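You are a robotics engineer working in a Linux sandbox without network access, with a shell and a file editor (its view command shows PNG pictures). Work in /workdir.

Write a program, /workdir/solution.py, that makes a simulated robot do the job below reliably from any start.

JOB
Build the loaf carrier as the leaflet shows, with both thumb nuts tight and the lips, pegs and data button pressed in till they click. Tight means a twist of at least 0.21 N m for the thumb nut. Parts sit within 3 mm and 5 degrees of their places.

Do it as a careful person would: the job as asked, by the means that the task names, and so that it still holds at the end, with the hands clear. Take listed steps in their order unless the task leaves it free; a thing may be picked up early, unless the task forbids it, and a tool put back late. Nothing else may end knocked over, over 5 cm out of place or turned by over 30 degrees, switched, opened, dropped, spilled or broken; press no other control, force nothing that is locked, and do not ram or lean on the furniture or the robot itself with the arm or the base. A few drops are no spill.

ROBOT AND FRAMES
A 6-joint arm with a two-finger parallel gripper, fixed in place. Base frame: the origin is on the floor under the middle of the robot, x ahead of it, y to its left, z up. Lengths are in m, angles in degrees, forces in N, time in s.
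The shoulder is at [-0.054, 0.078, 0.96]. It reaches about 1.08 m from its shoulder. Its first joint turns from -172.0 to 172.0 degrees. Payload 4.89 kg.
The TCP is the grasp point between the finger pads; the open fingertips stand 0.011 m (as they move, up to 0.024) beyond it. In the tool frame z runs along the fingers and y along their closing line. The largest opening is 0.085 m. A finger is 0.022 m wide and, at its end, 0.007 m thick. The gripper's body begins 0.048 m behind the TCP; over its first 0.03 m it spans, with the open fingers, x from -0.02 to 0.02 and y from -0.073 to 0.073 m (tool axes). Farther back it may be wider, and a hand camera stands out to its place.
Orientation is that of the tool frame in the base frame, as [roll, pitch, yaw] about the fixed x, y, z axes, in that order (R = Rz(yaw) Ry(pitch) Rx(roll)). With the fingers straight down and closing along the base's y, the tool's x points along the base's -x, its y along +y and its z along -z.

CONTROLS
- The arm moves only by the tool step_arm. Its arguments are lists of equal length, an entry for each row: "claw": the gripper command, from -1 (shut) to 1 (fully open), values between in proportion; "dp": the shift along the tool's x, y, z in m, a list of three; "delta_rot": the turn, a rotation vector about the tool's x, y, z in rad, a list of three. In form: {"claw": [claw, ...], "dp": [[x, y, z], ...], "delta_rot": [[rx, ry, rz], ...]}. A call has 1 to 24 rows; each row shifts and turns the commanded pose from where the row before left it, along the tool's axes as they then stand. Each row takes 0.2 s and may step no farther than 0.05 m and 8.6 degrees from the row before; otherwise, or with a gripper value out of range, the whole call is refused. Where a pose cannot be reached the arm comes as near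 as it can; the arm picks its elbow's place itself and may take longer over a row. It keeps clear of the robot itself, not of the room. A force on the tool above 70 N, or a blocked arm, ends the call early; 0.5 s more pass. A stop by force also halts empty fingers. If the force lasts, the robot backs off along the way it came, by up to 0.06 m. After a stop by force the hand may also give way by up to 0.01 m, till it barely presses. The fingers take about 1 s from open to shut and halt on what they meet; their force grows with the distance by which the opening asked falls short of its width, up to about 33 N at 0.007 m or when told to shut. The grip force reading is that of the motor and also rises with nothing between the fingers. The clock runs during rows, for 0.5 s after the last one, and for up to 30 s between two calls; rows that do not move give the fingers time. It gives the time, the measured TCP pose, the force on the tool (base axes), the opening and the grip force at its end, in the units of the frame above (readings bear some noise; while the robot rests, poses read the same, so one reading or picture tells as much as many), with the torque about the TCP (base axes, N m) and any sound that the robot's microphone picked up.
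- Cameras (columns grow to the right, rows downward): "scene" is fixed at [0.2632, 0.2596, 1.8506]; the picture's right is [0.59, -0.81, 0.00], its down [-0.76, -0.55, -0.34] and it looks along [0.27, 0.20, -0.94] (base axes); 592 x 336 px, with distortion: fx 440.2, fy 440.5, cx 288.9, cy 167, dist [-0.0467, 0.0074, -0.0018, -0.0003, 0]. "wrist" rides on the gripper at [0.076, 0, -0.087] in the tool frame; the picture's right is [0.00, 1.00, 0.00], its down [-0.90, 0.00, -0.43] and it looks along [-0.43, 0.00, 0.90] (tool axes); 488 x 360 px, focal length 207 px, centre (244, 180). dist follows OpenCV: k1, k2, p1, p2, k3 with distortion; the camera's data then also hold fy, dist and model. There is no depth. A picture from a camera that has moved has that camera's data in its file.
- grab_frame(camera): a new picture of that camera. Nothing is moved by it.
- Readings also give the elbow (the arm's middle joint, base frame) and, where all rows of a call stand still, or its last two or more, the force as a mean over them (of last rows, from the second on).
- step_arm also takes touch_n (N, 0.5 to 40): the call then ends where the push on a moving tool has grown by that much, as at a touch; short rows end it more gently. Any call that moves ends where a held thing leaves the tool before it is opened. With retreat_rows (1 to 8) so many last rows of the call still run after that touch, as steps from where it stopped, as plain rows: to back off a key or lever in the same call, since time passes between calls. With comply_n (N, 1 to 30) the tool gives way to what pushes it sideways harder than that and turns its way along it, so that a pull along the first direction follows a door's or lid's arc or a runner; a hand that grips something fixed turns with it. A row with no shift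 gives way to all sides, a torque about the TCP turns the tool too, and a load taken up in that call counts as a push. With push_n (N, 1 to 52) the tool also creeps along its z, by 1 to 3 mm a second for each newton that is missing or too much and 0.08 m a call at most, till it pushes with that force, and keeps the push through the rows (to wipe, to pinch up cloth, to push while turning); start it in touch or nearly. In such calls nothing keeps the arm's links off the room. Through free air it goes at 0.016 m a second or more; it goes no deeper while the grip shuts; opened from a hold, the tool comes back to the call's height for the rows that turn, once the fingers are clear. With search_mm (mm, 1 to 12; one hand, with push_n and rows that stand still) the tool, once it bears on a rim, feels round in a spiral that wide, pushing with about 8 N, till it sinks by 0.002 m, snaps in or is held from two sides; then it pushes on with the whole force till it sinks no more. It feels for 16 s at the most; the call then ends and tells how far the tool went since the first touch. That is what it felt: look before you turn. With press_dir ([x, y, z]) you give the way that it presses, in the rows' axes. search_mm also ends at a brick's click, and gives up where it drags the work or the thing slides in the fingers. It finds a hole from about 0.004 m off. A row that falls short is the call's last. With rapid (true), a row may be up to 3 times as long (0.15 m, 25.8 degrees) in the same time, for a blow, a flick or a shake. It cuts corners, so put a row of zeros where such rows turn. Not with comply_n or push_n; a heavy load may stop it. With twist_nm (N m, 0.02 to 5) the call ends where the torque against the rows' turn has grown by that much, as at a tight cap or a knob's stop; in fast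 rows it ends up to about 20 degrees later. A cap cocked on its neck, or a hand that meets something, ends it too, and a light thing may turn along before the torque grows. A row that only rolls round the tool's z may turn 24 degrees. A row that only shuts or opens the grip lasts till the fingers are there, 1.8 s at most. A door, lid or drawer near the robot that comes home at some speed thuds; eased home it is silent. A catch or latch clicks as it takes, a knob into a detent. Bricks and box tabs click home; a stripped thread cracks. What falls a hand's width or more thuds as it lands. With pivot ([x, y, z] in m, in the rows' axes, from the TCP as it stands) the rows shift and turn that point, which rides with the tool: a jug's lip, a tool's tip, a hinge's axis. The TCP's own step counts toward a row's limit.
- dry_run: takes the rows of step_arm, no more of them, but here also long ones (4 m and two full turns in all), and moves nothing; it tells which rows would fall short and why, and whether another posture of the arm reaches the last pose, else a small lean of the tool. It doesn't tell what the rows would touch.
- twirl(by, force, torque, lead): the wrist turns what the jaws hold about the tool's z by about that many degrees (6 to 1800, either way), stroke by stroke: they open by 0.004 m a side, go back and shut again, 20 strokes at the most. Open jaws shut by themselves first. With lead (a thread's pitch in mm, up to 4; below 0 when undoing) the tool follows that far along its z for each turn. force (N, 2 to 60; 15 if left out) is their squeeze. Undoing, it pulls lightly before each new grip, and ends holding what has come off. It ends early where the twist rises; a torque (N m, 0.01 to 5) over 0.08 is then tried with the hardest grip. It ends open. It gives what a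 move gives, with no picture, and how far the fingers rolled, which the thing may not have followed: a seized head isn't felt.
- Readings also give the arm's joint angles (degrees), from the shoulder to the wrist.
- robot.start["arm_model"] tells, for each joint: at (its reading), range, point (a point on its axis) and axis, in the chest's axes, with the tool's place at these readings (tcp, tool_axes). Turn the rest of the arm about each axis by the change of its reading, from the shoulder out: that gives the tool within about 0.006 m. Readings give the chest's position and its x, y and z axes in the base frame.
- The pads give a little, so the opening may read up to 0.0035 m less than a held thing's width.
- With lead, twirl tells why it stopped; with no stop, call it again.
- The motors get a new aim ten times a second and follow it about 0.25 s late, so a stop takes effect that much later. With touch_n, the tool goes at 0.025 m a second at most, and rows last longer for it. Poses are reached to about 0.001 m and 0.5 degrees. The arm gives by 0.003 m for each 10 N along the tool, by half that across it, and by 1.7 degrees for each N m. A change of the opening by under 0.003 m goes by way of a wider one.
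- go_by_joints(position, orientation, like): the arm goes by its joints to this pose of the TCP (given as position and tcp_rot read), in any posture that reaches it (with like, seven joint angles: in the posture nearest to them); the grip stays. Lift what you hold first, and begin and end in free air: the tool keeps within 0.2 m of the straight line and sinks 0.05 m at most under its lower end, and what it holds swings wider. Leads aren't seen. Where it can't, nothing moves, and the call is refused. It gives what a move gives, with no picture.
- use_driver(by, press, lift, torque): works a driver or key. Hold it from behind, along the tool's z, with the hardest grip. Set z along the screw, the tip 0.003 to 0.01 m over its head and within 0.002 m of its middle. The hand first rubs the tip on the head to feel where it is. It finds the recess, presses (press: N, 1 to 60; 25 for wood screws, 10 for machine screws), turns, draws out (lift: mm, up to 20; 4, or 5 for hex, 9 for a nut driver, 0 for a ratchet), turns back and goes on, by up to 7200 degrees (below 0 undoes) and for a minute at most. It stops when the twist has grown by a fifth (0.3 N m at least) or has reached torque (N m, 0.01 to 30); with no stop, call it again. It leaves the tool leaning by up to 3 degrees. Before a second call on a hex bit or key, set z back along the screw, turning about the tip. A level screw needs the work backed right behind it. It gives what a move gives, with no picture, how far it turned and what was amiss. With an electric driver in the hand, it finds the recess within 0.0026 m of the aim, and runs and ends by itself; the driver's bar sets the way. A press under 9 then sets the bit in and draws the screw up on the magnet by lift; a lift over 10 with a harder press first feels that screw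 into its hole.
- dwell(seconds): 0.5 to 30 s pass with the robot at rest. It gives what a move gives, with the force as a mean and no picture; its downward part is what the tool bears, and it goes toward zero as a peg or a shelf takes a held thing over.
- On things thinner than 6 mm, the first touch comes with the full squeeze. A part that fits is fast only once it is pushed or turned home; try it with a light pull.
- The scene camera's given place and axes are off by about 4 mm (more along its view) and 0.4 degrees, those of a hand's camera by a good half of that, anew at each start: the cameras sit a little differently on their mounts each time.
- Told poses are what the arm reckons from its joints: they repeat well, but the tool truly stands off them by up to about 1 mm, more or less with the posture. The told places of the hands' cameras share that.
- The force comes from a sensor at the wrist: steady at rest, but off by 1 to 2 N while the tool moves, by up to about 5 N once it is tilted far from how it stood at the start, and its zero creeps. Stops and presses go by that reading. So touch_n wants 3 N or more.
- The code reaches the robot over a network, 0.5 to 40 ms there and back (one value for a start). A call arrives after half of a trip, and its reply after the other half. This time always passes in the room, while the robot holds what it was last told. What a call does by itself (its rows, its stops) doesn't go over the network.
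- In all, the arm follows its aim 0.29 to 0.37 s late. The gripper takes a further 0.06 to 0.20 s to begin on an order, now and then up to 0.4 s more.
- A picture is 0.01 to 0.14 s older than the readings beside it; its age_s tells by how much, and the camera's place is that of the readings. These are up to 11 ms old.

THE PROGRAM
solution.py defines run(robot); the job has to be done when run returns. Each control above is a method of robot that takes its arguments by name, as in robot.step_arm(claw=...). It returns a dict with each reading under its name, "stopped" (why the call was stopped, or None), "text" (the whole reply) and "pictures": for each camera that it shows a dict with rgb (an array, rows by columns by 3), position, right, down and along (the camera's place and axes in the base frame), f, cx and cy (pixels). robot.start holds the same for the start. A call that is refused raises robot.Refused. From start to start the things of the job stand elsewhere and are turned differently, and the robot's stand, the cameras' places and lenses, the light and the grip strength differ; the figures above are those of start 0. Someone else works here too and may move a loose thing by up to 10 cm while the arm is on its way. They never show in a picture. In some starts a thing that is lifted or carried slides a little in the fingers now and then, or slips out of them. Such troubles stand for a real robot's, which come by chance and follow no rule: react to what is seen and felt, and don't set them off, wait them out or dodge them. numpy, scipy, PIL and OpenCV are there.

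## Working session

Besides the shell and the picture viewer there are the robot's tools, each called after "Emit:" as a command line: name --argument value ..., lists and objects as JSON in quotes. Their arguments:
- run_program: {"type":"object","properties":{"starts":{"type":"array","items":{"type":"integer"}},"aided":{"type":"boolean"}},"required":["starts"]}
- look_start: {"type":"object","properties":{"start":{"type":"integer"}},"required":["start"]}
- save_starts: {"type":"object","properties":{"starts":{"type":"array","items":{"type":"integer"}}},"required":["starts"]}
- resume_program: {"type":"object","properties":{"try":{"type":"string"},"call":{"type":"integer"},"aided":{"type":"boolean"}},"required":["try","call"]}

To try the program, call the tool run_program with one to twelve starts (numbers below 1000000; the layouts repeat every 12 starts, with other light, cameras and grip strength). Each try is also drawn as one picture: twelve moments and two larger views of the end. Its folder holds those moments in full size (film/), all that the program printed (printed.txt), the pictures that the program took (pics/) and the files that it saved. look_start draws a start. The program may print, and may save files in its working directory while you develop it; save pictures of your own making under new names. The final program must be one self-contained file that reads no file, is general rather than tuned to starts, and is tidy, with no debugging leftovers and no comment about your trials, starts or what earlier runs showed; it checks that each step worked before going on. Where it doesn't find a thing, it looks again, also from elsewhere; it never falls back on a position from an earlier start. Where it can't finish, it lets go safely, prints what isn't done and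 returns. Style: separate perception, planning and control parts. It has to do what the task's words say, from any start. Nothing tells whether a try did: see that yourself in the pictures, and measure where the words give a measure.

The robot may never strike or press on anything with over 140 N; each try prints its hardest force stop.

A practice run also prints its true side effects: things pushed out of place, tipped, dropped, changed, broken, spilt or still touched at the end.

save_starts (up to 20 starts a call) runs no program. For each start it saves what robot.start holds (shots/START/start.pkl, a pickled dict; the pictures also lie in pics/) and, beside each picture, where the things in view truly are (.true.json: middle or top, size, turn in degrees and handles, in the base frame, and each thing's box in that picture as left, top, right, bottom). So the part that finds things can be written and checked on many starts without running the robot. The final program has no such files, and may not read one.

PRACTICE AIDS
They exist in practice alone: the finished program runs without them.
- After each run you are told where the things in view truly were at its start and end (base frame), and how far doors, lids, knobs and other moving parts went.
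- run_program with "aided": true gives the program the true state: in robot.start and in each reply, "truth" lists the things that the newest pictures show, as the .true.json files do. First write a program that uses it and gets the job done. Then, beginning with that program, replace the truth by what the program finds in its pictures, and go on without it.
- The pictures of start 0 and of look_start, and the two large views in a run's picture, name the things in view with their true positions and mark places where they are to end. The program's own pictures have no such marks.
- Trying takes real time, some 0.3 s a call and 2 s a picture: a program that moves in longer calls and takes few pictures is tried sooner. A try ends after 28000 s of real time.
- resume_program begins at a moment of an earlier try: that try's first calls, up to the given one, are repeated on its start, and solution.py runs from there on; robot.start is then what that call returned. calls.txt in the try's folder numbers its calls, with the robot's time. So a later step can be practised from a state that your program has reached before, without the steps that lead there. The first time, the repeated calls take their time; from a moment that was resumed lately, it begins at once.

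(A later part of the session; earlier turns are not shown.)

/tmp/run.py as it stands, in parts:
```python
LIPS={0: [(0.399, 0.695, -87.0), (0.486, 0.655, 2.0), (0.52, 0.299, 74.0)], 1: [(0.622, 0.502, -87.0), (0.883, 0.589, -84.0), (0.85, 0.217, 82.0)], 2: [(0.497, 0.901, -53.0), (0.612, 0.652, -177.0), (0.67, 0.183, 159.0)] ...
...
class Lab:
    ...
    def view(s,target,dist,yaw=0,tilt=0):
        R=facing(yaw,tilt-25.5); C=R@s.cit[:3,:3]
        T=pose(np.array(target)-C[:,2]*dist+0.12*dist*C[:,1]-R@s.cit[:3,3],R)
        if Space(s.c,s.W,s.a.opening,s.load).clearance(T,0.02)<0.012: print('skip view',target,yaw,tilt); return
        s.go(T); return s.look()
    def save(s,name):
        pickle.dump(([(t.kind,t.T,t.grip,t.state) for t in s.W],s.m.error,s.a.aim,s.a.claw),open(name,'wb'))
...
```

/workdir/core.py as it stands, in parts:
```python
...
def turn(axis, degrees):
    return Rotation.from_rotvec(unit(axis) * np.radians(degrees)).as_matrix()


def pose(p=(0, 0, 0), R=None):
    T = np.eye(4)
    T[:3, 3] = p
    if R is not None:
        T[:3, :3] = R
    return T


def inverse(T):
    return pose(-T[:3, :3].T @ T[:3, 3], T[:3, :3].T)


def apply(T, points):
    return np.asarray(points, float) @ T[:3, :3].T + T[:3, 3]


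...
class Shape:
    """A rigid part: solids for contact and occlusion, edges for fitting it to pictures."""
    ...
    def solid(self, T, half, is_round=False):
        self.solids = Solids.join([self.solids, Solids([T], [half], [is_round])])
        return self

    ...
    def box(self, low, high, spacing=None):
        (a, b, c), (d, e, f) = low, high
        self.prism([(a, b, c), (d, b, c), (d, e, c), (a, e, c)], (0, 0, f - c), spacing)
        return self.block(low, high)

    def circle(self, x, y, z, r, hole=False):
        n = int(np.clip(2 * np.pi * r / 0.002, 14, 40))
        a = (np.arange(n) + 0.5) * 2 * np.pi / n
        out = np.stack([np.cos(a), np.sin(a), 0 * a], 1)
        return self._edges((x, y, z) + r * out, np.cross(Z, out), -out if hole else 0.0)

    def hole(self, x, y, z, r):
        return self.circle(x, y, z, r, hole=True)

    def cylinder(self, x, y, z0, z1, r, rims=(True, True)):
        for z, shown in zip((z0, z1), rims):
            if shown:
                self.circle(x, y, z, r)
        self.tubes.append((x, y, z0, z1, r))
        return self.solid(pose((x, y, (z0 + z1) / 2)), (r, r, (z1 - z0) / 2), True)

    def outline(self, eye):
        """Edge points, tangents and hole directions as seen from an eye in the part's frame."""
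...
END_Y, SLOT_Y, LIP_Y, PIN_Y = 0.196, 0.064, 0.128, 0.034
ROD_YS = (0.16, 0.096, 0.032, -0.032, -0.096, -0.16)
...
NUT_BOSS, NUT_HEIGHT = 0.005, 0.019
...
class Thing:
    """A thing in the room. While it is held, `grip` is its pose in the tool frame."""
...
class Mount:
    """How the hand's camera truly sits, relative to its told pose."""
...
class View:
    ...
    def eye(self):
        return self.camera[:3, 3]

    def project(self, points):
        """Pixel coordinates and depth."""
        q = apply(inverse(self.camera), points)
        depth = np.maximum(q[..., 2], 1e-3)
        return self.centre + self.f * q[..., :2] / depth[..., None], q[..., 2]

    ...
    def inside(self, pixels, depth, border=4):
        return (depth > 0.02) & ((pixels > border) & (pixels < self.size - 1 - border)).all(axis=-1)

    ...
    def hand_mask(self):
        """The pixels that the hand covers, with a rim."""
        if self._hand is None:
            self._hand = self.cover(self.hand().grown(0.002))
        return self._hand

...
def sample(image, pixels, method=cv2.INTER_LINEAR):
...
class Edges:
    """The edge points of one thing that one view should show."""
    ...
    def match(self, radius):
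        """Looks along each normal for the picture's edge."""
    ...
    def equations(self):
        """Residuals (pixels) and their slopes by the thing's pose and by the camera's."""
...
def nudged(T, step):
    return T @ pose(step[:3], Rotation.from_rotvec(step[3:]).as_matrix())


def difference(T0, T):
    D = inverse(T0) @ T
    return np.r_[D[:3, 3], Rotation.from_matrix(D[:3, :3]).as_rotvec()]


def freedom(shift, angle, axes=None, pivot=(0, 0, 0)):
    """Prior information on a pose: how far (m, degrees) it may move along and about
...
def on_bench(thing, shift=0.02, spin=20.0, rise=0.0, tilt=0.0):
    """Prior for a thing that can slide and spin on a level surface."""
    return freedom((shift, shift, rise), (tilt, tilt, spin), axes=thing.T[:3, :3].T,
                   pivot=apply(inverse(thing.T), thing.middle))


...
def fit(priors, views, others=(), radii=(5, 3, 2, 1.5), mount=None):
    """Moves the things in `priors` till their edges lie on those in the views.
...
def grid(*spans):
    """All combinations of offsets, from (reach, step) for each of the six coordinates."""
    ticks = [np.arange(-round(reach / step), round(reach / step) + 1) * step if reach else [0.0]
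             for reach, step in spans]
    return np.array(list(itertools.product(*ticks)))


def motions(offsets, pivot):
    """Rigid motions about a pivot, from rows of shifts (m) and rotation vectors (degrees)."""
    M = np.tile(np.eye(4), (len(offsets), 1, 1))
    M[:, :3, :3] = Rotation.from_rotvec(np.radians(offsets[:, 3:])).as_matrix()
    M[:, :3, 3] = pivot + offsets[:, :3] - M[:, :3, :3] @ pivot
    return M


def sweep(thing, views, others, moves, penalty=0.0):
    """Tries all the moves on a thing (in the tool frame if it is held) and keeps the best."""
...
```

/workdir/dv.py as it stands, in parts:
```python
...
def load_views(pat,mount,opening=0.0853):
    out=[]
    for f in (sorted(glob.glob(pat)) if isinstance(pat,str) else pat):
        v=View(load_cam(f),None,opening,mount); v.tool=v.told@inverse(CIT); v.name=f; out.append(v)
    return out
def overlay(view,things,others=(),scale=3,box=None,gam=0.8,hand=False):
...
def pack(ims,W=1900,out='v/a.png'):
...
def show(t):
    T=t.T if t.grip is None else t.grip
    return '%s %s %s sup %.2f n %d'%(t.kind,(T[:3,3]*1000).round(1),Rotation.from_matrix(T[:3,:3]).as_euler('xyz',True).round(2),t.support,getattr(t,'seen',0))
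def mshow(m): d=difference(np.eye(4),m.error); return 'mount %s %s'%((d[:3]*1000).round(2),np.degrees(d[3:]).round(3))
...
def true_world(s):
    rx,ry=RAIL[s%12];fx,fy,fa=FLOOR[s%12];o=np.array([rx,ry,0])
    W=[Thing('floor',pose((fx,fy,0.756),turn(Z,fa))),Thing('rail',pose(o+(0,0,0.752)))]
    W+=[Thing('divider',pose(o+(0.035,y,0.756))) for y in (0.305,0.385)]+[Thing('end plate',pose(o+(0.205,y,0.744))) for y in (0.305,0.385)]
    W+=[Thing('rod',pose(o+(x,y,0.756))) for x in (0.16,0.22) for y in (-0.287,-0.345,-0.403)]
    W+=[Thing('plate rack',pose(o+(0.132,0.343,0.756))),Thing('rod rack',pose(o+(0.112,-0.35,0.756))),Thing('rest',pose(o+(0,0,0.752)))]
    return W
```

View /workdir/v/a.png

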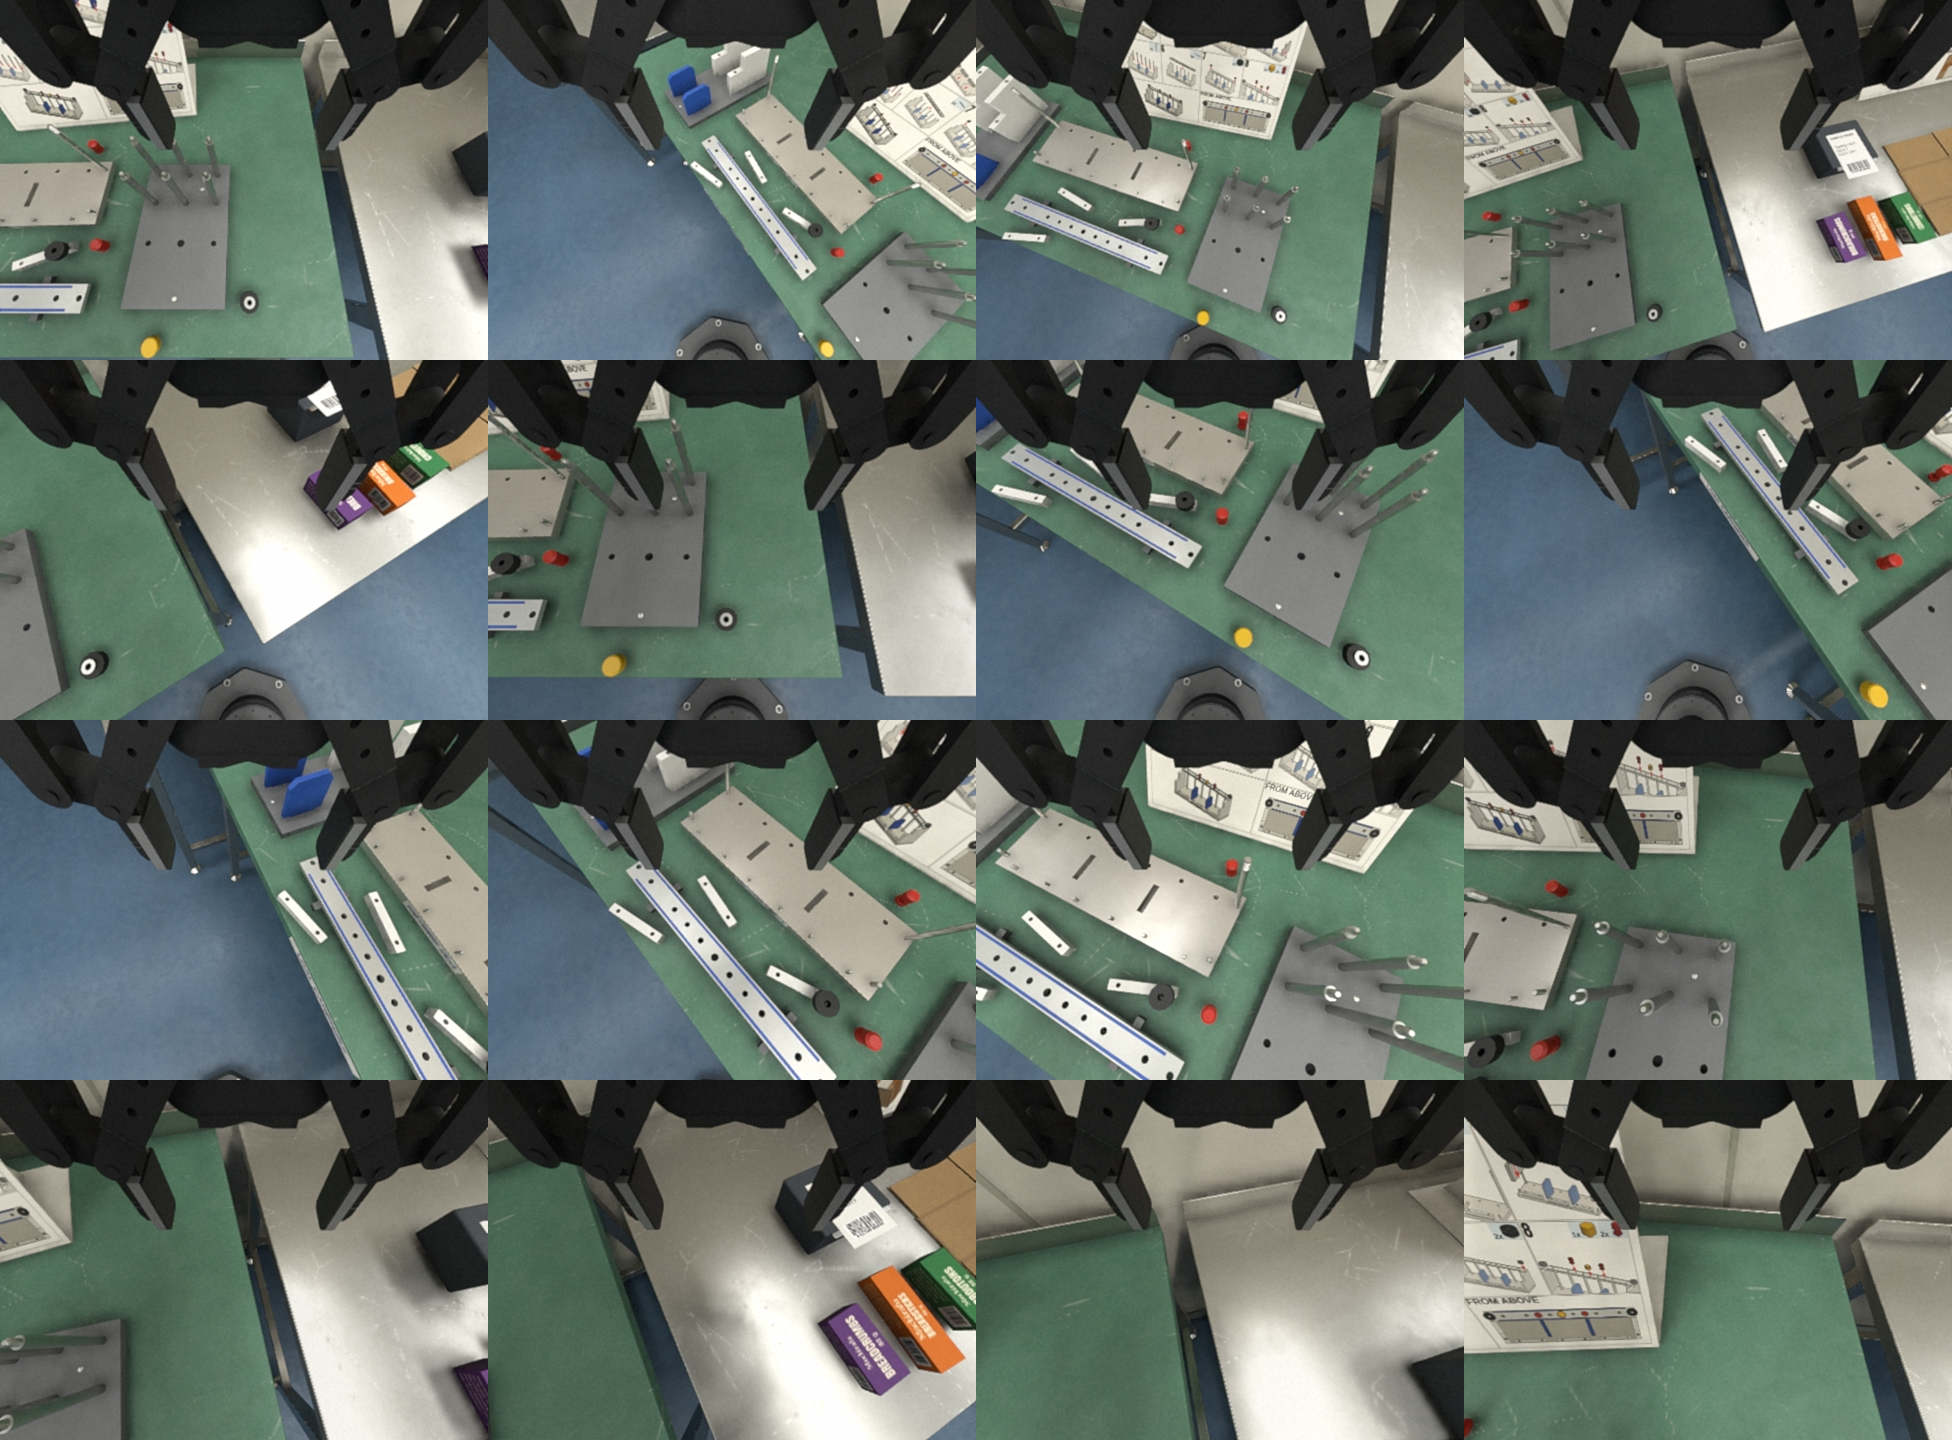

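```bash
cd /workdir && cat > dims.py <<'E'
from dv import *
import pickle
def radial(view,T,x,y,z,rs,signed=True):
    "edge strength on circles of radius rs in the plane z of frame T"
    a=np.arange(48)*np.pi/24; o=np.stack([np.cos(a),np.sin(a),0*a],1)
    g=view.rgb.astype(np.float32).mean(2); out=[]
    for r in rs:
        px=view.project(apply(T,(x,y,z)+r*o))[0]; out.append(sample(g,px,cv2.INTER_CUBIC).mean())
    return np.array(out)
if __name__=='__main__':
    W,err,aim,claw=pickle.load(open('runs/008_start7/ends.pkl','rb'))
    m=Mount(); m.error=err
    v=load_views('runs/011_start7/pics/382_wrist.png',m,0.04)[0]
    def shape(rp,rr,rc,rt):
        s = Shape().box((-0.02, -0.204, 0), (0.02, 0.204, 0.008), 0.006)
        for y, r in [(y,rr) for y in ROD_YS]+[(-END_Y,rt),(END_Y,rt),(-SLOT_Y, rp), (SLOT_Y, rp), (0, rc)]: s.hole(0, y, 0.008, r)
        return s
    t=Thing('rail',v.tool@pose((0.000,0.0001,0.0194),Rotation.from_euler('xyz',(180,0,90),degrees=True).as_matrix()),shape=shape(.004,.0046,.0055,.0046)); fit({t:freedom(0.003,1)},[v],radii=(3,2,1.5,1.5)); print(show(t),(inverse(v.tool)@t.T)[:3,3])
    rs=np.arange(0.002,0.008,0.0001)
    for y in sorted(ROD_YS+(-END_Y,END_Y,-SLOT_Y,SLOT_Y,0)):
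        px,d=v.project(apply(t.T,(0,y,0.008)))
        if v.inside(px,d):
            p=radial(v,t.T,0,y,0.008,rs); half=(p[0]+p[-1])/2
            print(y,px.round(),round(d,3),'half at',rs[np.argmax(p>half)],'steepest',rs[np.argmax(np.diff(p))])
    ims=[overlay(v,[t],scale=6,box=(180,0,310,250))]
    for n,k in ((401,'b'),(404,'b'),(421,'p'),(423,'p')):
        v=load_views('runs/011_start7/pics/%d_wrist.png'%n,m,0.024)[0]
        ims.append(overlay(v,[],scale=7,box=(205,165,283,285)))
    pack([ims[0],np.vstack(ims[1:3]),np.vstack(ims[3:])])
E
python dims.py
```

```text
rail [453.4 373.7 768.6] [ -0.01  -0.39 179.99] sup 1.00 n 122 [0.00006032 0.00015071 0.01900325]Traceback (most recent call last):
  File "/workdir/dims.py", line 24, in <module>
    print(y,px.round(),round(d,3),'half at',rs[np.argmax(p>half)],'steepest',rs[np.argmax(np.diff(p))])
                       ~~~~~^^^^^
TypeError: type numpy.ndarray doesn't define __round__ method
```

View /workdir/v/a.png

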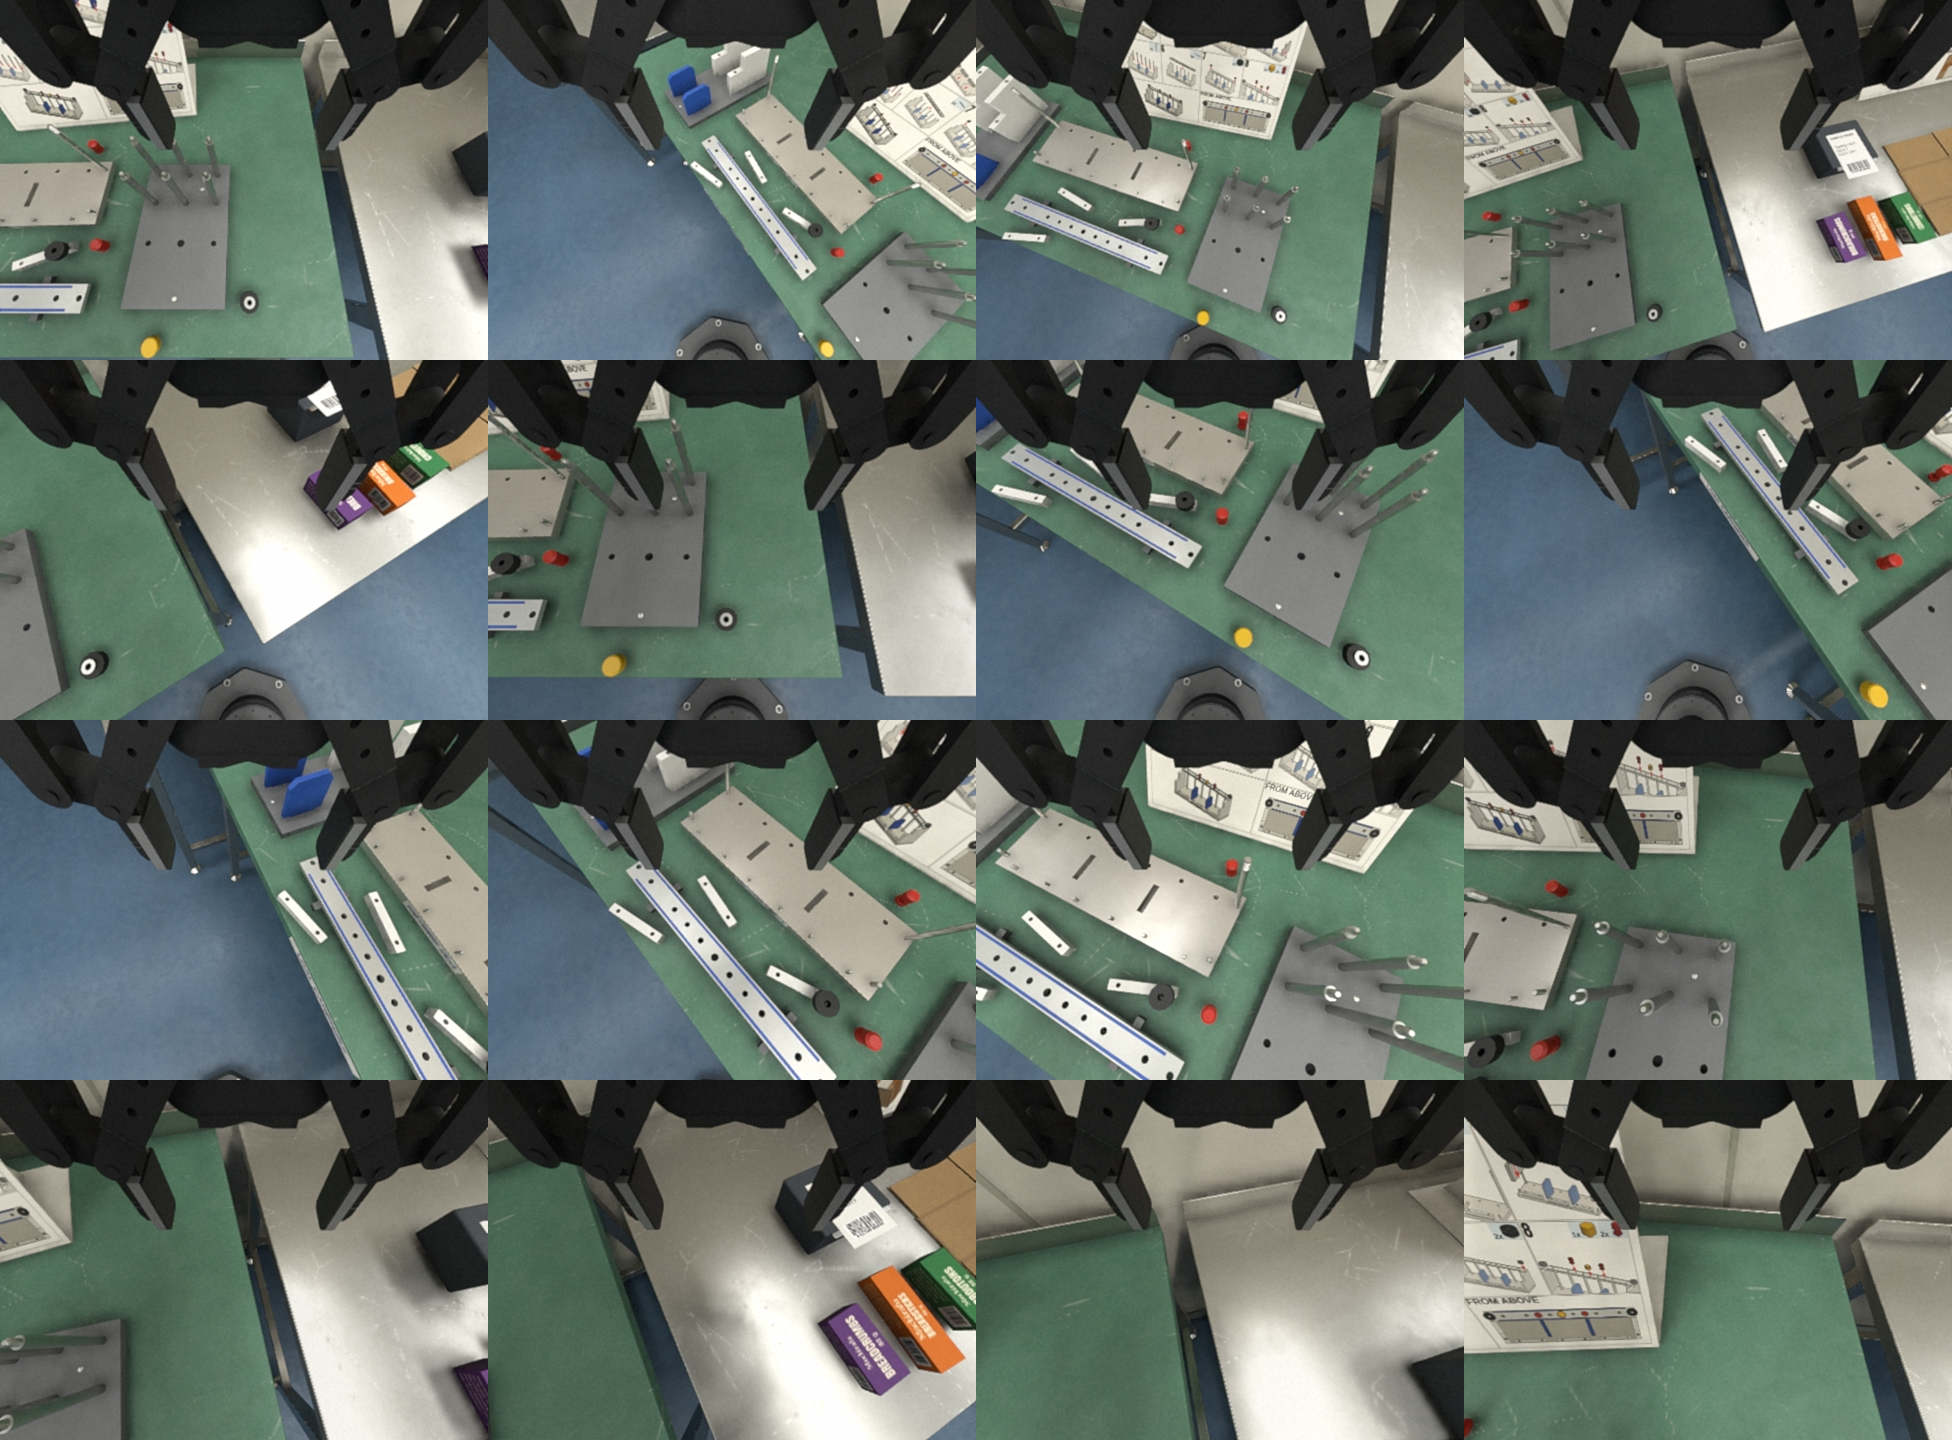

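```bash
cd /workdir && sed -i 's/round(d,3)/np.round(d,3)/' dims.py && python dims.py && python - <<'E'
import json,glob
seen={}
for f in glob.glob('/workdir/shots/*/pics/*.true.json'):
    for t in json.load(open(f))['things']:
        seen.setdefault((t['name'],tuple(t['size'])),[]).append((f.split('/')[3],t['centre'],t.get('tilt'),t.get('foot_top_z')))
for k,v in seen.items(): print(k,len(v),v[0])
E
```

```text
rail [453.4 373.7 768.6] [ -0.01  -0.39 179.99] sup 1.00 n 122 [0.00006032 0.00015071 0.01900325]
-0.096 [245. 327.] 0.16 half at 0.004599999999999996 steepest 0.004599999999999996
-0.064 [245. 300.] 0.146 half at 0.004099999999999996 steepest 0.004099999999999996
-0.032 [246. 268.] 0.132 half at 0.004699999999999996 steepest 0.004599999999999996
0 [246. 228.] 0.119 half at 0.005699999999999993 steepest 0.005599999999999994
0.032 [247. 177.] 0.105 half at 0.004799999999999995 steepest 0.004599999999999996
0.064 [247. 111.] 0.091 half at 0.004199999999999996 steepest 0.004199999999999996
0.096 [248.  22.] 0.077 half at 0.004699999999999996 steepest 0.004699999999999996
('carrier floor', (0.408, 0.132, 0.157)) 24 ('3', [0.714, 0.358, 0.819], 0, [0.74, 0.897])
('end plate', (0.016, 0.132, 0.116)) 48 ('3', [0.71, 0.76, 0.802], 0, [0.744, 0.86])
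('divider', (0.01, 0.08, 0.085)) 48 ('3', [0.54, 0.76, 0.787], 0, [0.745, 0.83])
('fence rod', (0.012, 0.012, 0.138)) 144 ('3', [0.665, 0.088, 0.814], 0, [0.745, 0.883])
('top rail', (0.408, 0.04, 0.008)) 24 ('3', [0.505, 0.375, 0.756], 0, [0.752, 0.76])
('lip strip', (0.096, 0.014, 0.016)) 72 ('3', [0.582, 0.521, 0.748], 0, [0.74, 0.756])
('thumb nut', (0.032, 0.032, 0.019)) 24 ('3', [0.544, 0.042, 0.765], 0, [0.756, 0.775])
```

View /workdir/v/a.png

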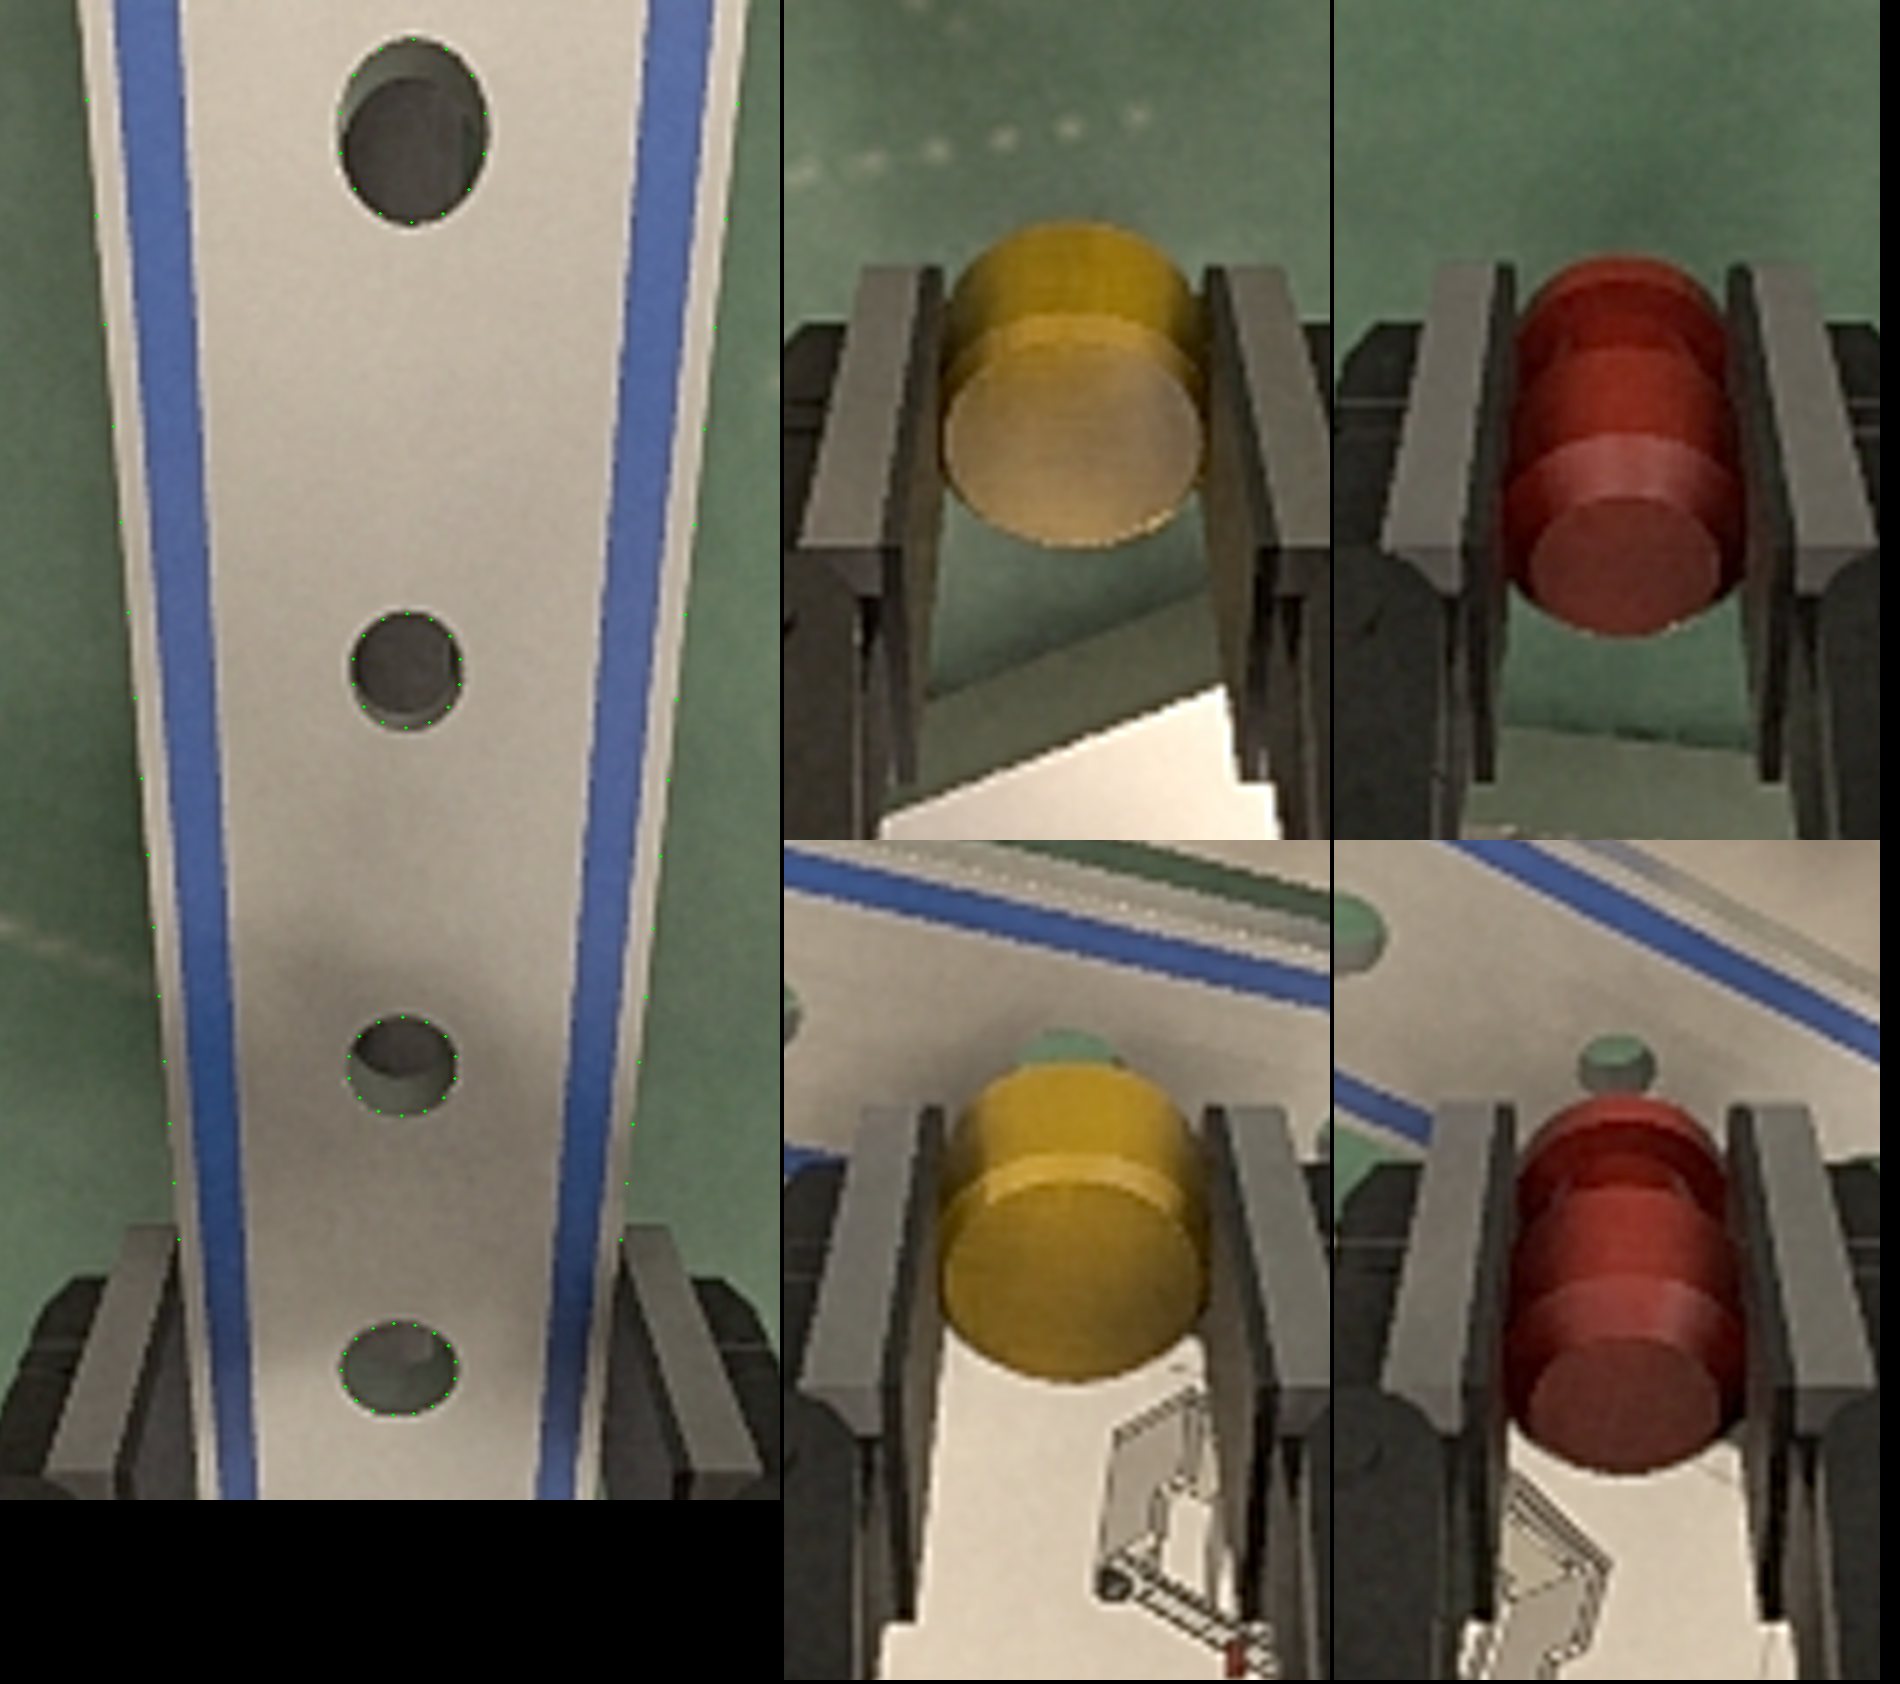

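```bash
cd /workdir && ls runs/006_start9/pics | grep wrist.png | tr '\n' ' '; cat > t7.py <<'E'
from dv import *
m=Mount()
V=load_views('runs/006_start9/pics/*_wrist.png',m)[1:]
W=true_world(9)
exec(open('oracle.txt').read())
W+=[Thing('lip',pose((x,y,0.74),turn(Z,a-90))) for x,y,a in LIPS[9]]
pr={t:on_bench(t,rise=0.002,tilt=0.2) for t in W if t.kind in('floor','rail','end plate','lip')}
fit(pr,V,W,mount=m,radii=(5,3,2,2,1.5,1.5)); print(mshow(m))
np.save('m9.npy',m.error)
ims=[]
for p in [(0.367,-0.287,0.75),(0.489,-0.369,0.757),(0.393,-0.127,0.75),(0.699,-0.119,0.75)]:
    c=sorted([(v.project(np.array(p))[1],i) for i,v in enumerate(V) if v.inside(*v.project(np.array(p)),border=30) and not v.hand_mask()[tuple(v.project(np.array(p))[0].astype(int)[::-1])]])[:2]
    for d,i in c:
        u,w=V[i].project(np.array(p))[0].astype(int); print(p,V[i].name,d,u,w)
        im=overlay(V[i],[],scale=7,box=(max(0,u-32),max(0,w-32),u+32,w+32),gam=0.6); ims.append(im[::-1,::-1].copy())
pack(ims)
E
python t7.py
```

```text
000_wrist.png 030_wrist.png 035_wrist.png 040_wrist.png 045_wrist.png 050_wrist.png 055_wrist.png 059_wrist.png 065_wrist.png 070_wrist.png 074_wrist.png 079_wrist.png 084_wrist.png 089_wrist.png 095_wrist.png 100_wrist.png 104_wrist.png 109_wrist.png 114_wrist.png 119_wrist.png 123_wrist.png 128_wrist.png 137_wrist.png mount [ 0.61 -1.11 -2.  ] [-0.065  0.326 -0.152]
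(0.367, -0.287, 0.75) runs/006_start9/pics/095_wrist.png 0.13988810158385068 242 153
(0.367, -0.287, 0.75) runs/006_start9/pics/109_wrist.png 0.33959182521802833 39 222
(0.489, -0.369, 0.757) runs/006_start9/pics/100_wrist.png 0.14086956698031589 241 185
(0.489, -0.369, 0.757) runs/006_start9/pics/104_wrist.png 0.2833424563883895 65 97
(0.393, -0.127, 0.75) runs/006_start9/pics/084_wrist.png 0.15907541839644634 42 138
(0.699, -0.119, 0.75) runs/006_start9/pics/109_wrist.png 0.21113708522404884 241 145
(0.699, -0.119, 0.75) runs/006_start9/pics/030_wrist.png 0.24201379208410956 37 262
```

View /workdir/v/a.png

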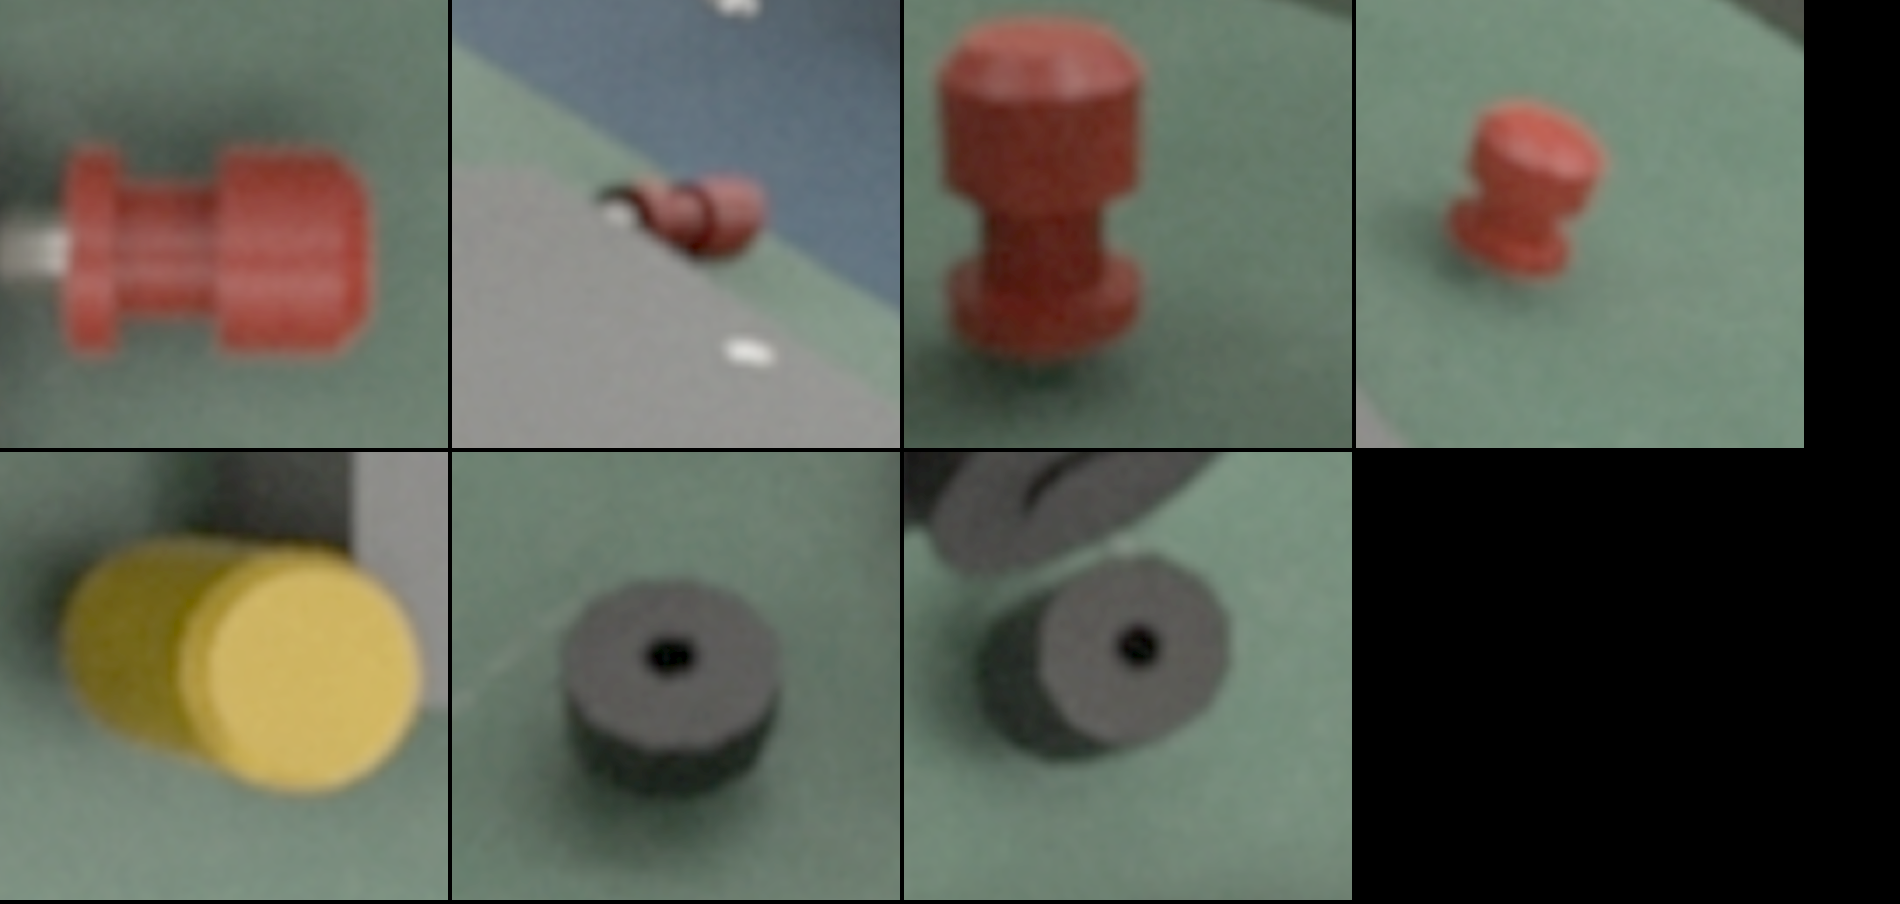

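```bash
cd /workdir && cat > pfit.py <<'E'
from dv import *
def pfit(factory,p0,sig,items,radii=(3,2.5,2,2,1.5,1.5,1.5,1.5)):
    """items: (thing, views, prior fn, others)"""
    p0=np.array(p0,float)*1e-3; p=p0.copy(); sig=np.array(sig,float)*1e-3
    first=[t.T for t,*_ in items]; pri=[f(t) for t,_,f,_ in items]
    for radius in radii:
        S=factory(*p); S2=[factory(*(p+1e-6*e)) for e in np.eye(len(p))]
        n=len(p)+6*len(items); H=np.zeros((n,n)); g=np.zeros(n); k=len(p)
        H[:k,:k]=np.diag(1/sig**2); g[:k]=(p-p0)/sig**2
        for j,(t,V,_,others) in enumerate(items):
            t.shape=S; sl=slice(k+6*j,k+6*j+6); H[sl,sl]=pri[j]; g[sl]=pri[j]@difference(first[j],t.T)
            for v in V:
                e=Edges(t,v,others)
                if not len(e): continue
                e.match(radius); r,J,_=e.equations(); eye=apply(inverse(t.T),v.eye)
                base=S.outline(eye)[0]; idx=cKDTree(base).query(e.local)[1]
                Jp=[]
                for s2 in S2:
                    o=s2.outline(eye)[0]; d=(o[cKDTree(o).query(e.local)[1]]-e.local)/1e-6 if len(o)==len(base) else 0*e.local
                    Jp.append((J[:,:3]*d).sum(1))
                J=np.hstack([np.array(Jp).T,J]); w=e.trust/(1+(r/(0.3*radius))**2)/0.5**2; ix=np.r_[0:k,sl]
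                H[np.ix_(ix,ix)]+=J.T@(w[:,None]*J); g[ix]+=J.T@(w*r)
        st=-np.linalg.solve(H,g); p+=st[:k]
        for j,(t,*_) in enumerate(items): t.T=nudged(t.T,st[k+6*j:k+6*j+6])
    print('params',(p*1000).round(2),'+-',(np.sqrt(np.diag(np.linalg.inv(H))[:k])*1000).round(2))
    for t,*_ in items: t.shape=factory(*p); print('  ',show(t))
    return p
E
cat > t7.py <<'E'
from pfit import *
import pickle
m=Mount(); m.error=np.load('m9.npy')
V=load_views('runs/006_start9/pics/*_wrist.png',m)[1:]
W=true_world(9)
m7=Mount(); m7.error=pickle.load(open('runs/008_start7/ends.pkl','rb'))[1]
def near(V,p,d=0.3): return [v for v in V if v.inside(*v.project(np.array(p)),border=15) and np.linalg.norm(v.eye-p)<d]
def peg(stub,rs,h1,rw,h2,h3,h4,rt):
    s = Shape().cylinder(0, 0, -stub, 0.001, rs, rims=(True, False))
    s.cylinder(0, 0, 0, h1, 0.01).cylinder(0, 0, h1-0.001, h2+0.001, rw, rims=(False, False))
    s.cylinder(0, 0, h2, h3, 0.01).circle(0, 0, h4, rt)
    return s.solid(pose((0, 0, (h3+h4)/2)), (rt, rt, (h4-h3)/2), True)
def button(stub,h1,h2,rt):
    s = Shape().cylinder(0, 0, -stub, 0.001, 0.005, rims=(True, False))
    s.cylinder(0, 0, 0, h1, 0.012).circle(0,0,h2,rt)
    return s.solid(pose((0, 0, (h1+h2)/2)), (rt, rt, (h2-h1)/2), True)
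def nut(boss,rb,rh):
    s = Shape().cylinder(0, 0, boss, NUT_HEIGHT, 0.016)
    s.cylinder(0, 0, 0, boss + 0.001, rb, rims=(True, False))
    return s.hole(0, 0, NUT_HEIGHT, rh).hole(0, 0, 0, rh)
def init(kind,T,V,spins=0):
    t=Thing(kind,T); 
    for r,st in ((0.016,0.002),(0.003,0.0005)):
        sweep(t,V,W,motions(grid((r,st),(r,st),(0.003,0.001),(0,1),(0,1),(spins,4)),t.middle))
    return t
ims=[]
def inh(kind,n,z,w):
    v=load_views('runs/011_start7/pics/%d_wrist.png'%n,m7,w)
    t=Thing(kind,v[0].tool@pose((0,0,z),turn(X,180))); sweep(t,v,[],motions(grid((0.002,0.0005),(0.002,0.0005),(0.001,0.0005),(0,1),(0,1),(0,1)),t.middle))
    return (t,v,lambda t:freedom(0.003,0.2),[])
a=init('peg',pose((0.372,-0.287,0.75),turn(Y,-90)),near(V,(0.367,-0.287,0.75)),20)
b=init('peg',pose((0.491,-0.366,0.747)),near(V,(0.489,-0.369,0.757)))
items=[(a,near(V,a.p),lambda t:on_bench(t,rise=0.001,tilt=0.2),W),(b,near(V,b.p),lambda t:on_bench(t,spin=0.01,rise=0.003),W),inh('peg',421,0.028,0.02),inh('peg',423,0.028,0.02)]
pfit(peg,(7,3,5,6.5,15,26,29,7.5),(1,)*8,items)
ims+=[overlay(v,[t],scale=6,box='auto',gam=0.6) for t,VV,*_ in items for v in VV]
b=init('button',pose((0.393,-0.127,0.747)),near(V,(0.393,-0.127,0.75)))
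items=[(b,near(V,b.p),lambda t:on_bench(t,spin=0.01,rise=0.003),W),inh('button',401,0.0285,0.024),inh('button',404,0.0285,0.024)]
pfit(button,(7,13,15,10.5),(1,2,2,1),items)
ims+=[overlay(v,[t],scale=6,box='auto',gam=0.6) for t,VV,*_ in items for v in VV]
b=init('nut',pose((0.699,-0.119,0.74)),near(V,(0.699,-0.119,0.75)))
c=init('nut',pose((0.625,-0.123,0.74)),near(V,(0.625,-0.123,0.75)))
items=[(t,near(V,t.p),lambda t:on_bench(t,spin=0.01,rise=0.0005),W) for t in (b,c)]
pfit(nut,(5,9,4.2),(2,1,1),items)
ims+=[overlay(v,[t],scale=6,box='auto',gam=0.6) for t,VV,*_ in items for v in VV]
pack(ims)
E
python t7.py
```

```text
params [ 7.53  2.22  4.14  6.36 14.31 25.38 28.63  7.03] +- [0.34 0.16 0.14 0.12 0.12 0.13 0.13 0.05]
   peg [ 381.2 -283.1  745. ] [-179.83  -89.95 -179.83] sup 0.00 n 0
   peg [ 494.1 -362.9  745.6] [-0. -0.  0.] sup 0.00 n 0
   peg [506.6 204.3 762.4] [  -0.02   -0.08 -171.19] sup 0.00 n 0
   peg [694.9 440.1 907.2] [  -0.03   -0.36 -149.87] sup 0.00 n 0
params [ 7.   14.07 15.81 10.57] +- [1.   0.14 0.14 0.05]
   button [ 395.3 -125.3  746.7] [-0. -0.  0.] sup 0.00 n 0
   button [769.5 341.8 764. ] [ -0.18   0.27 -28.8 ] sup 0.00 n 0
   button [694.5 375.3 906.8] [  -0.2    -0.72 -164.84] sup 0.00 n 0
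params [7.54 8.2  3.85] +- [0.19 0.55 0.08]
   nut [ 699.3 -118.6  734.2] [-0. -0. -0.] sup 0.00 n 0
   nut [ 624.3 -121.1  738.4] [ 0. -0.  0.] sup 0.00 n 0
```

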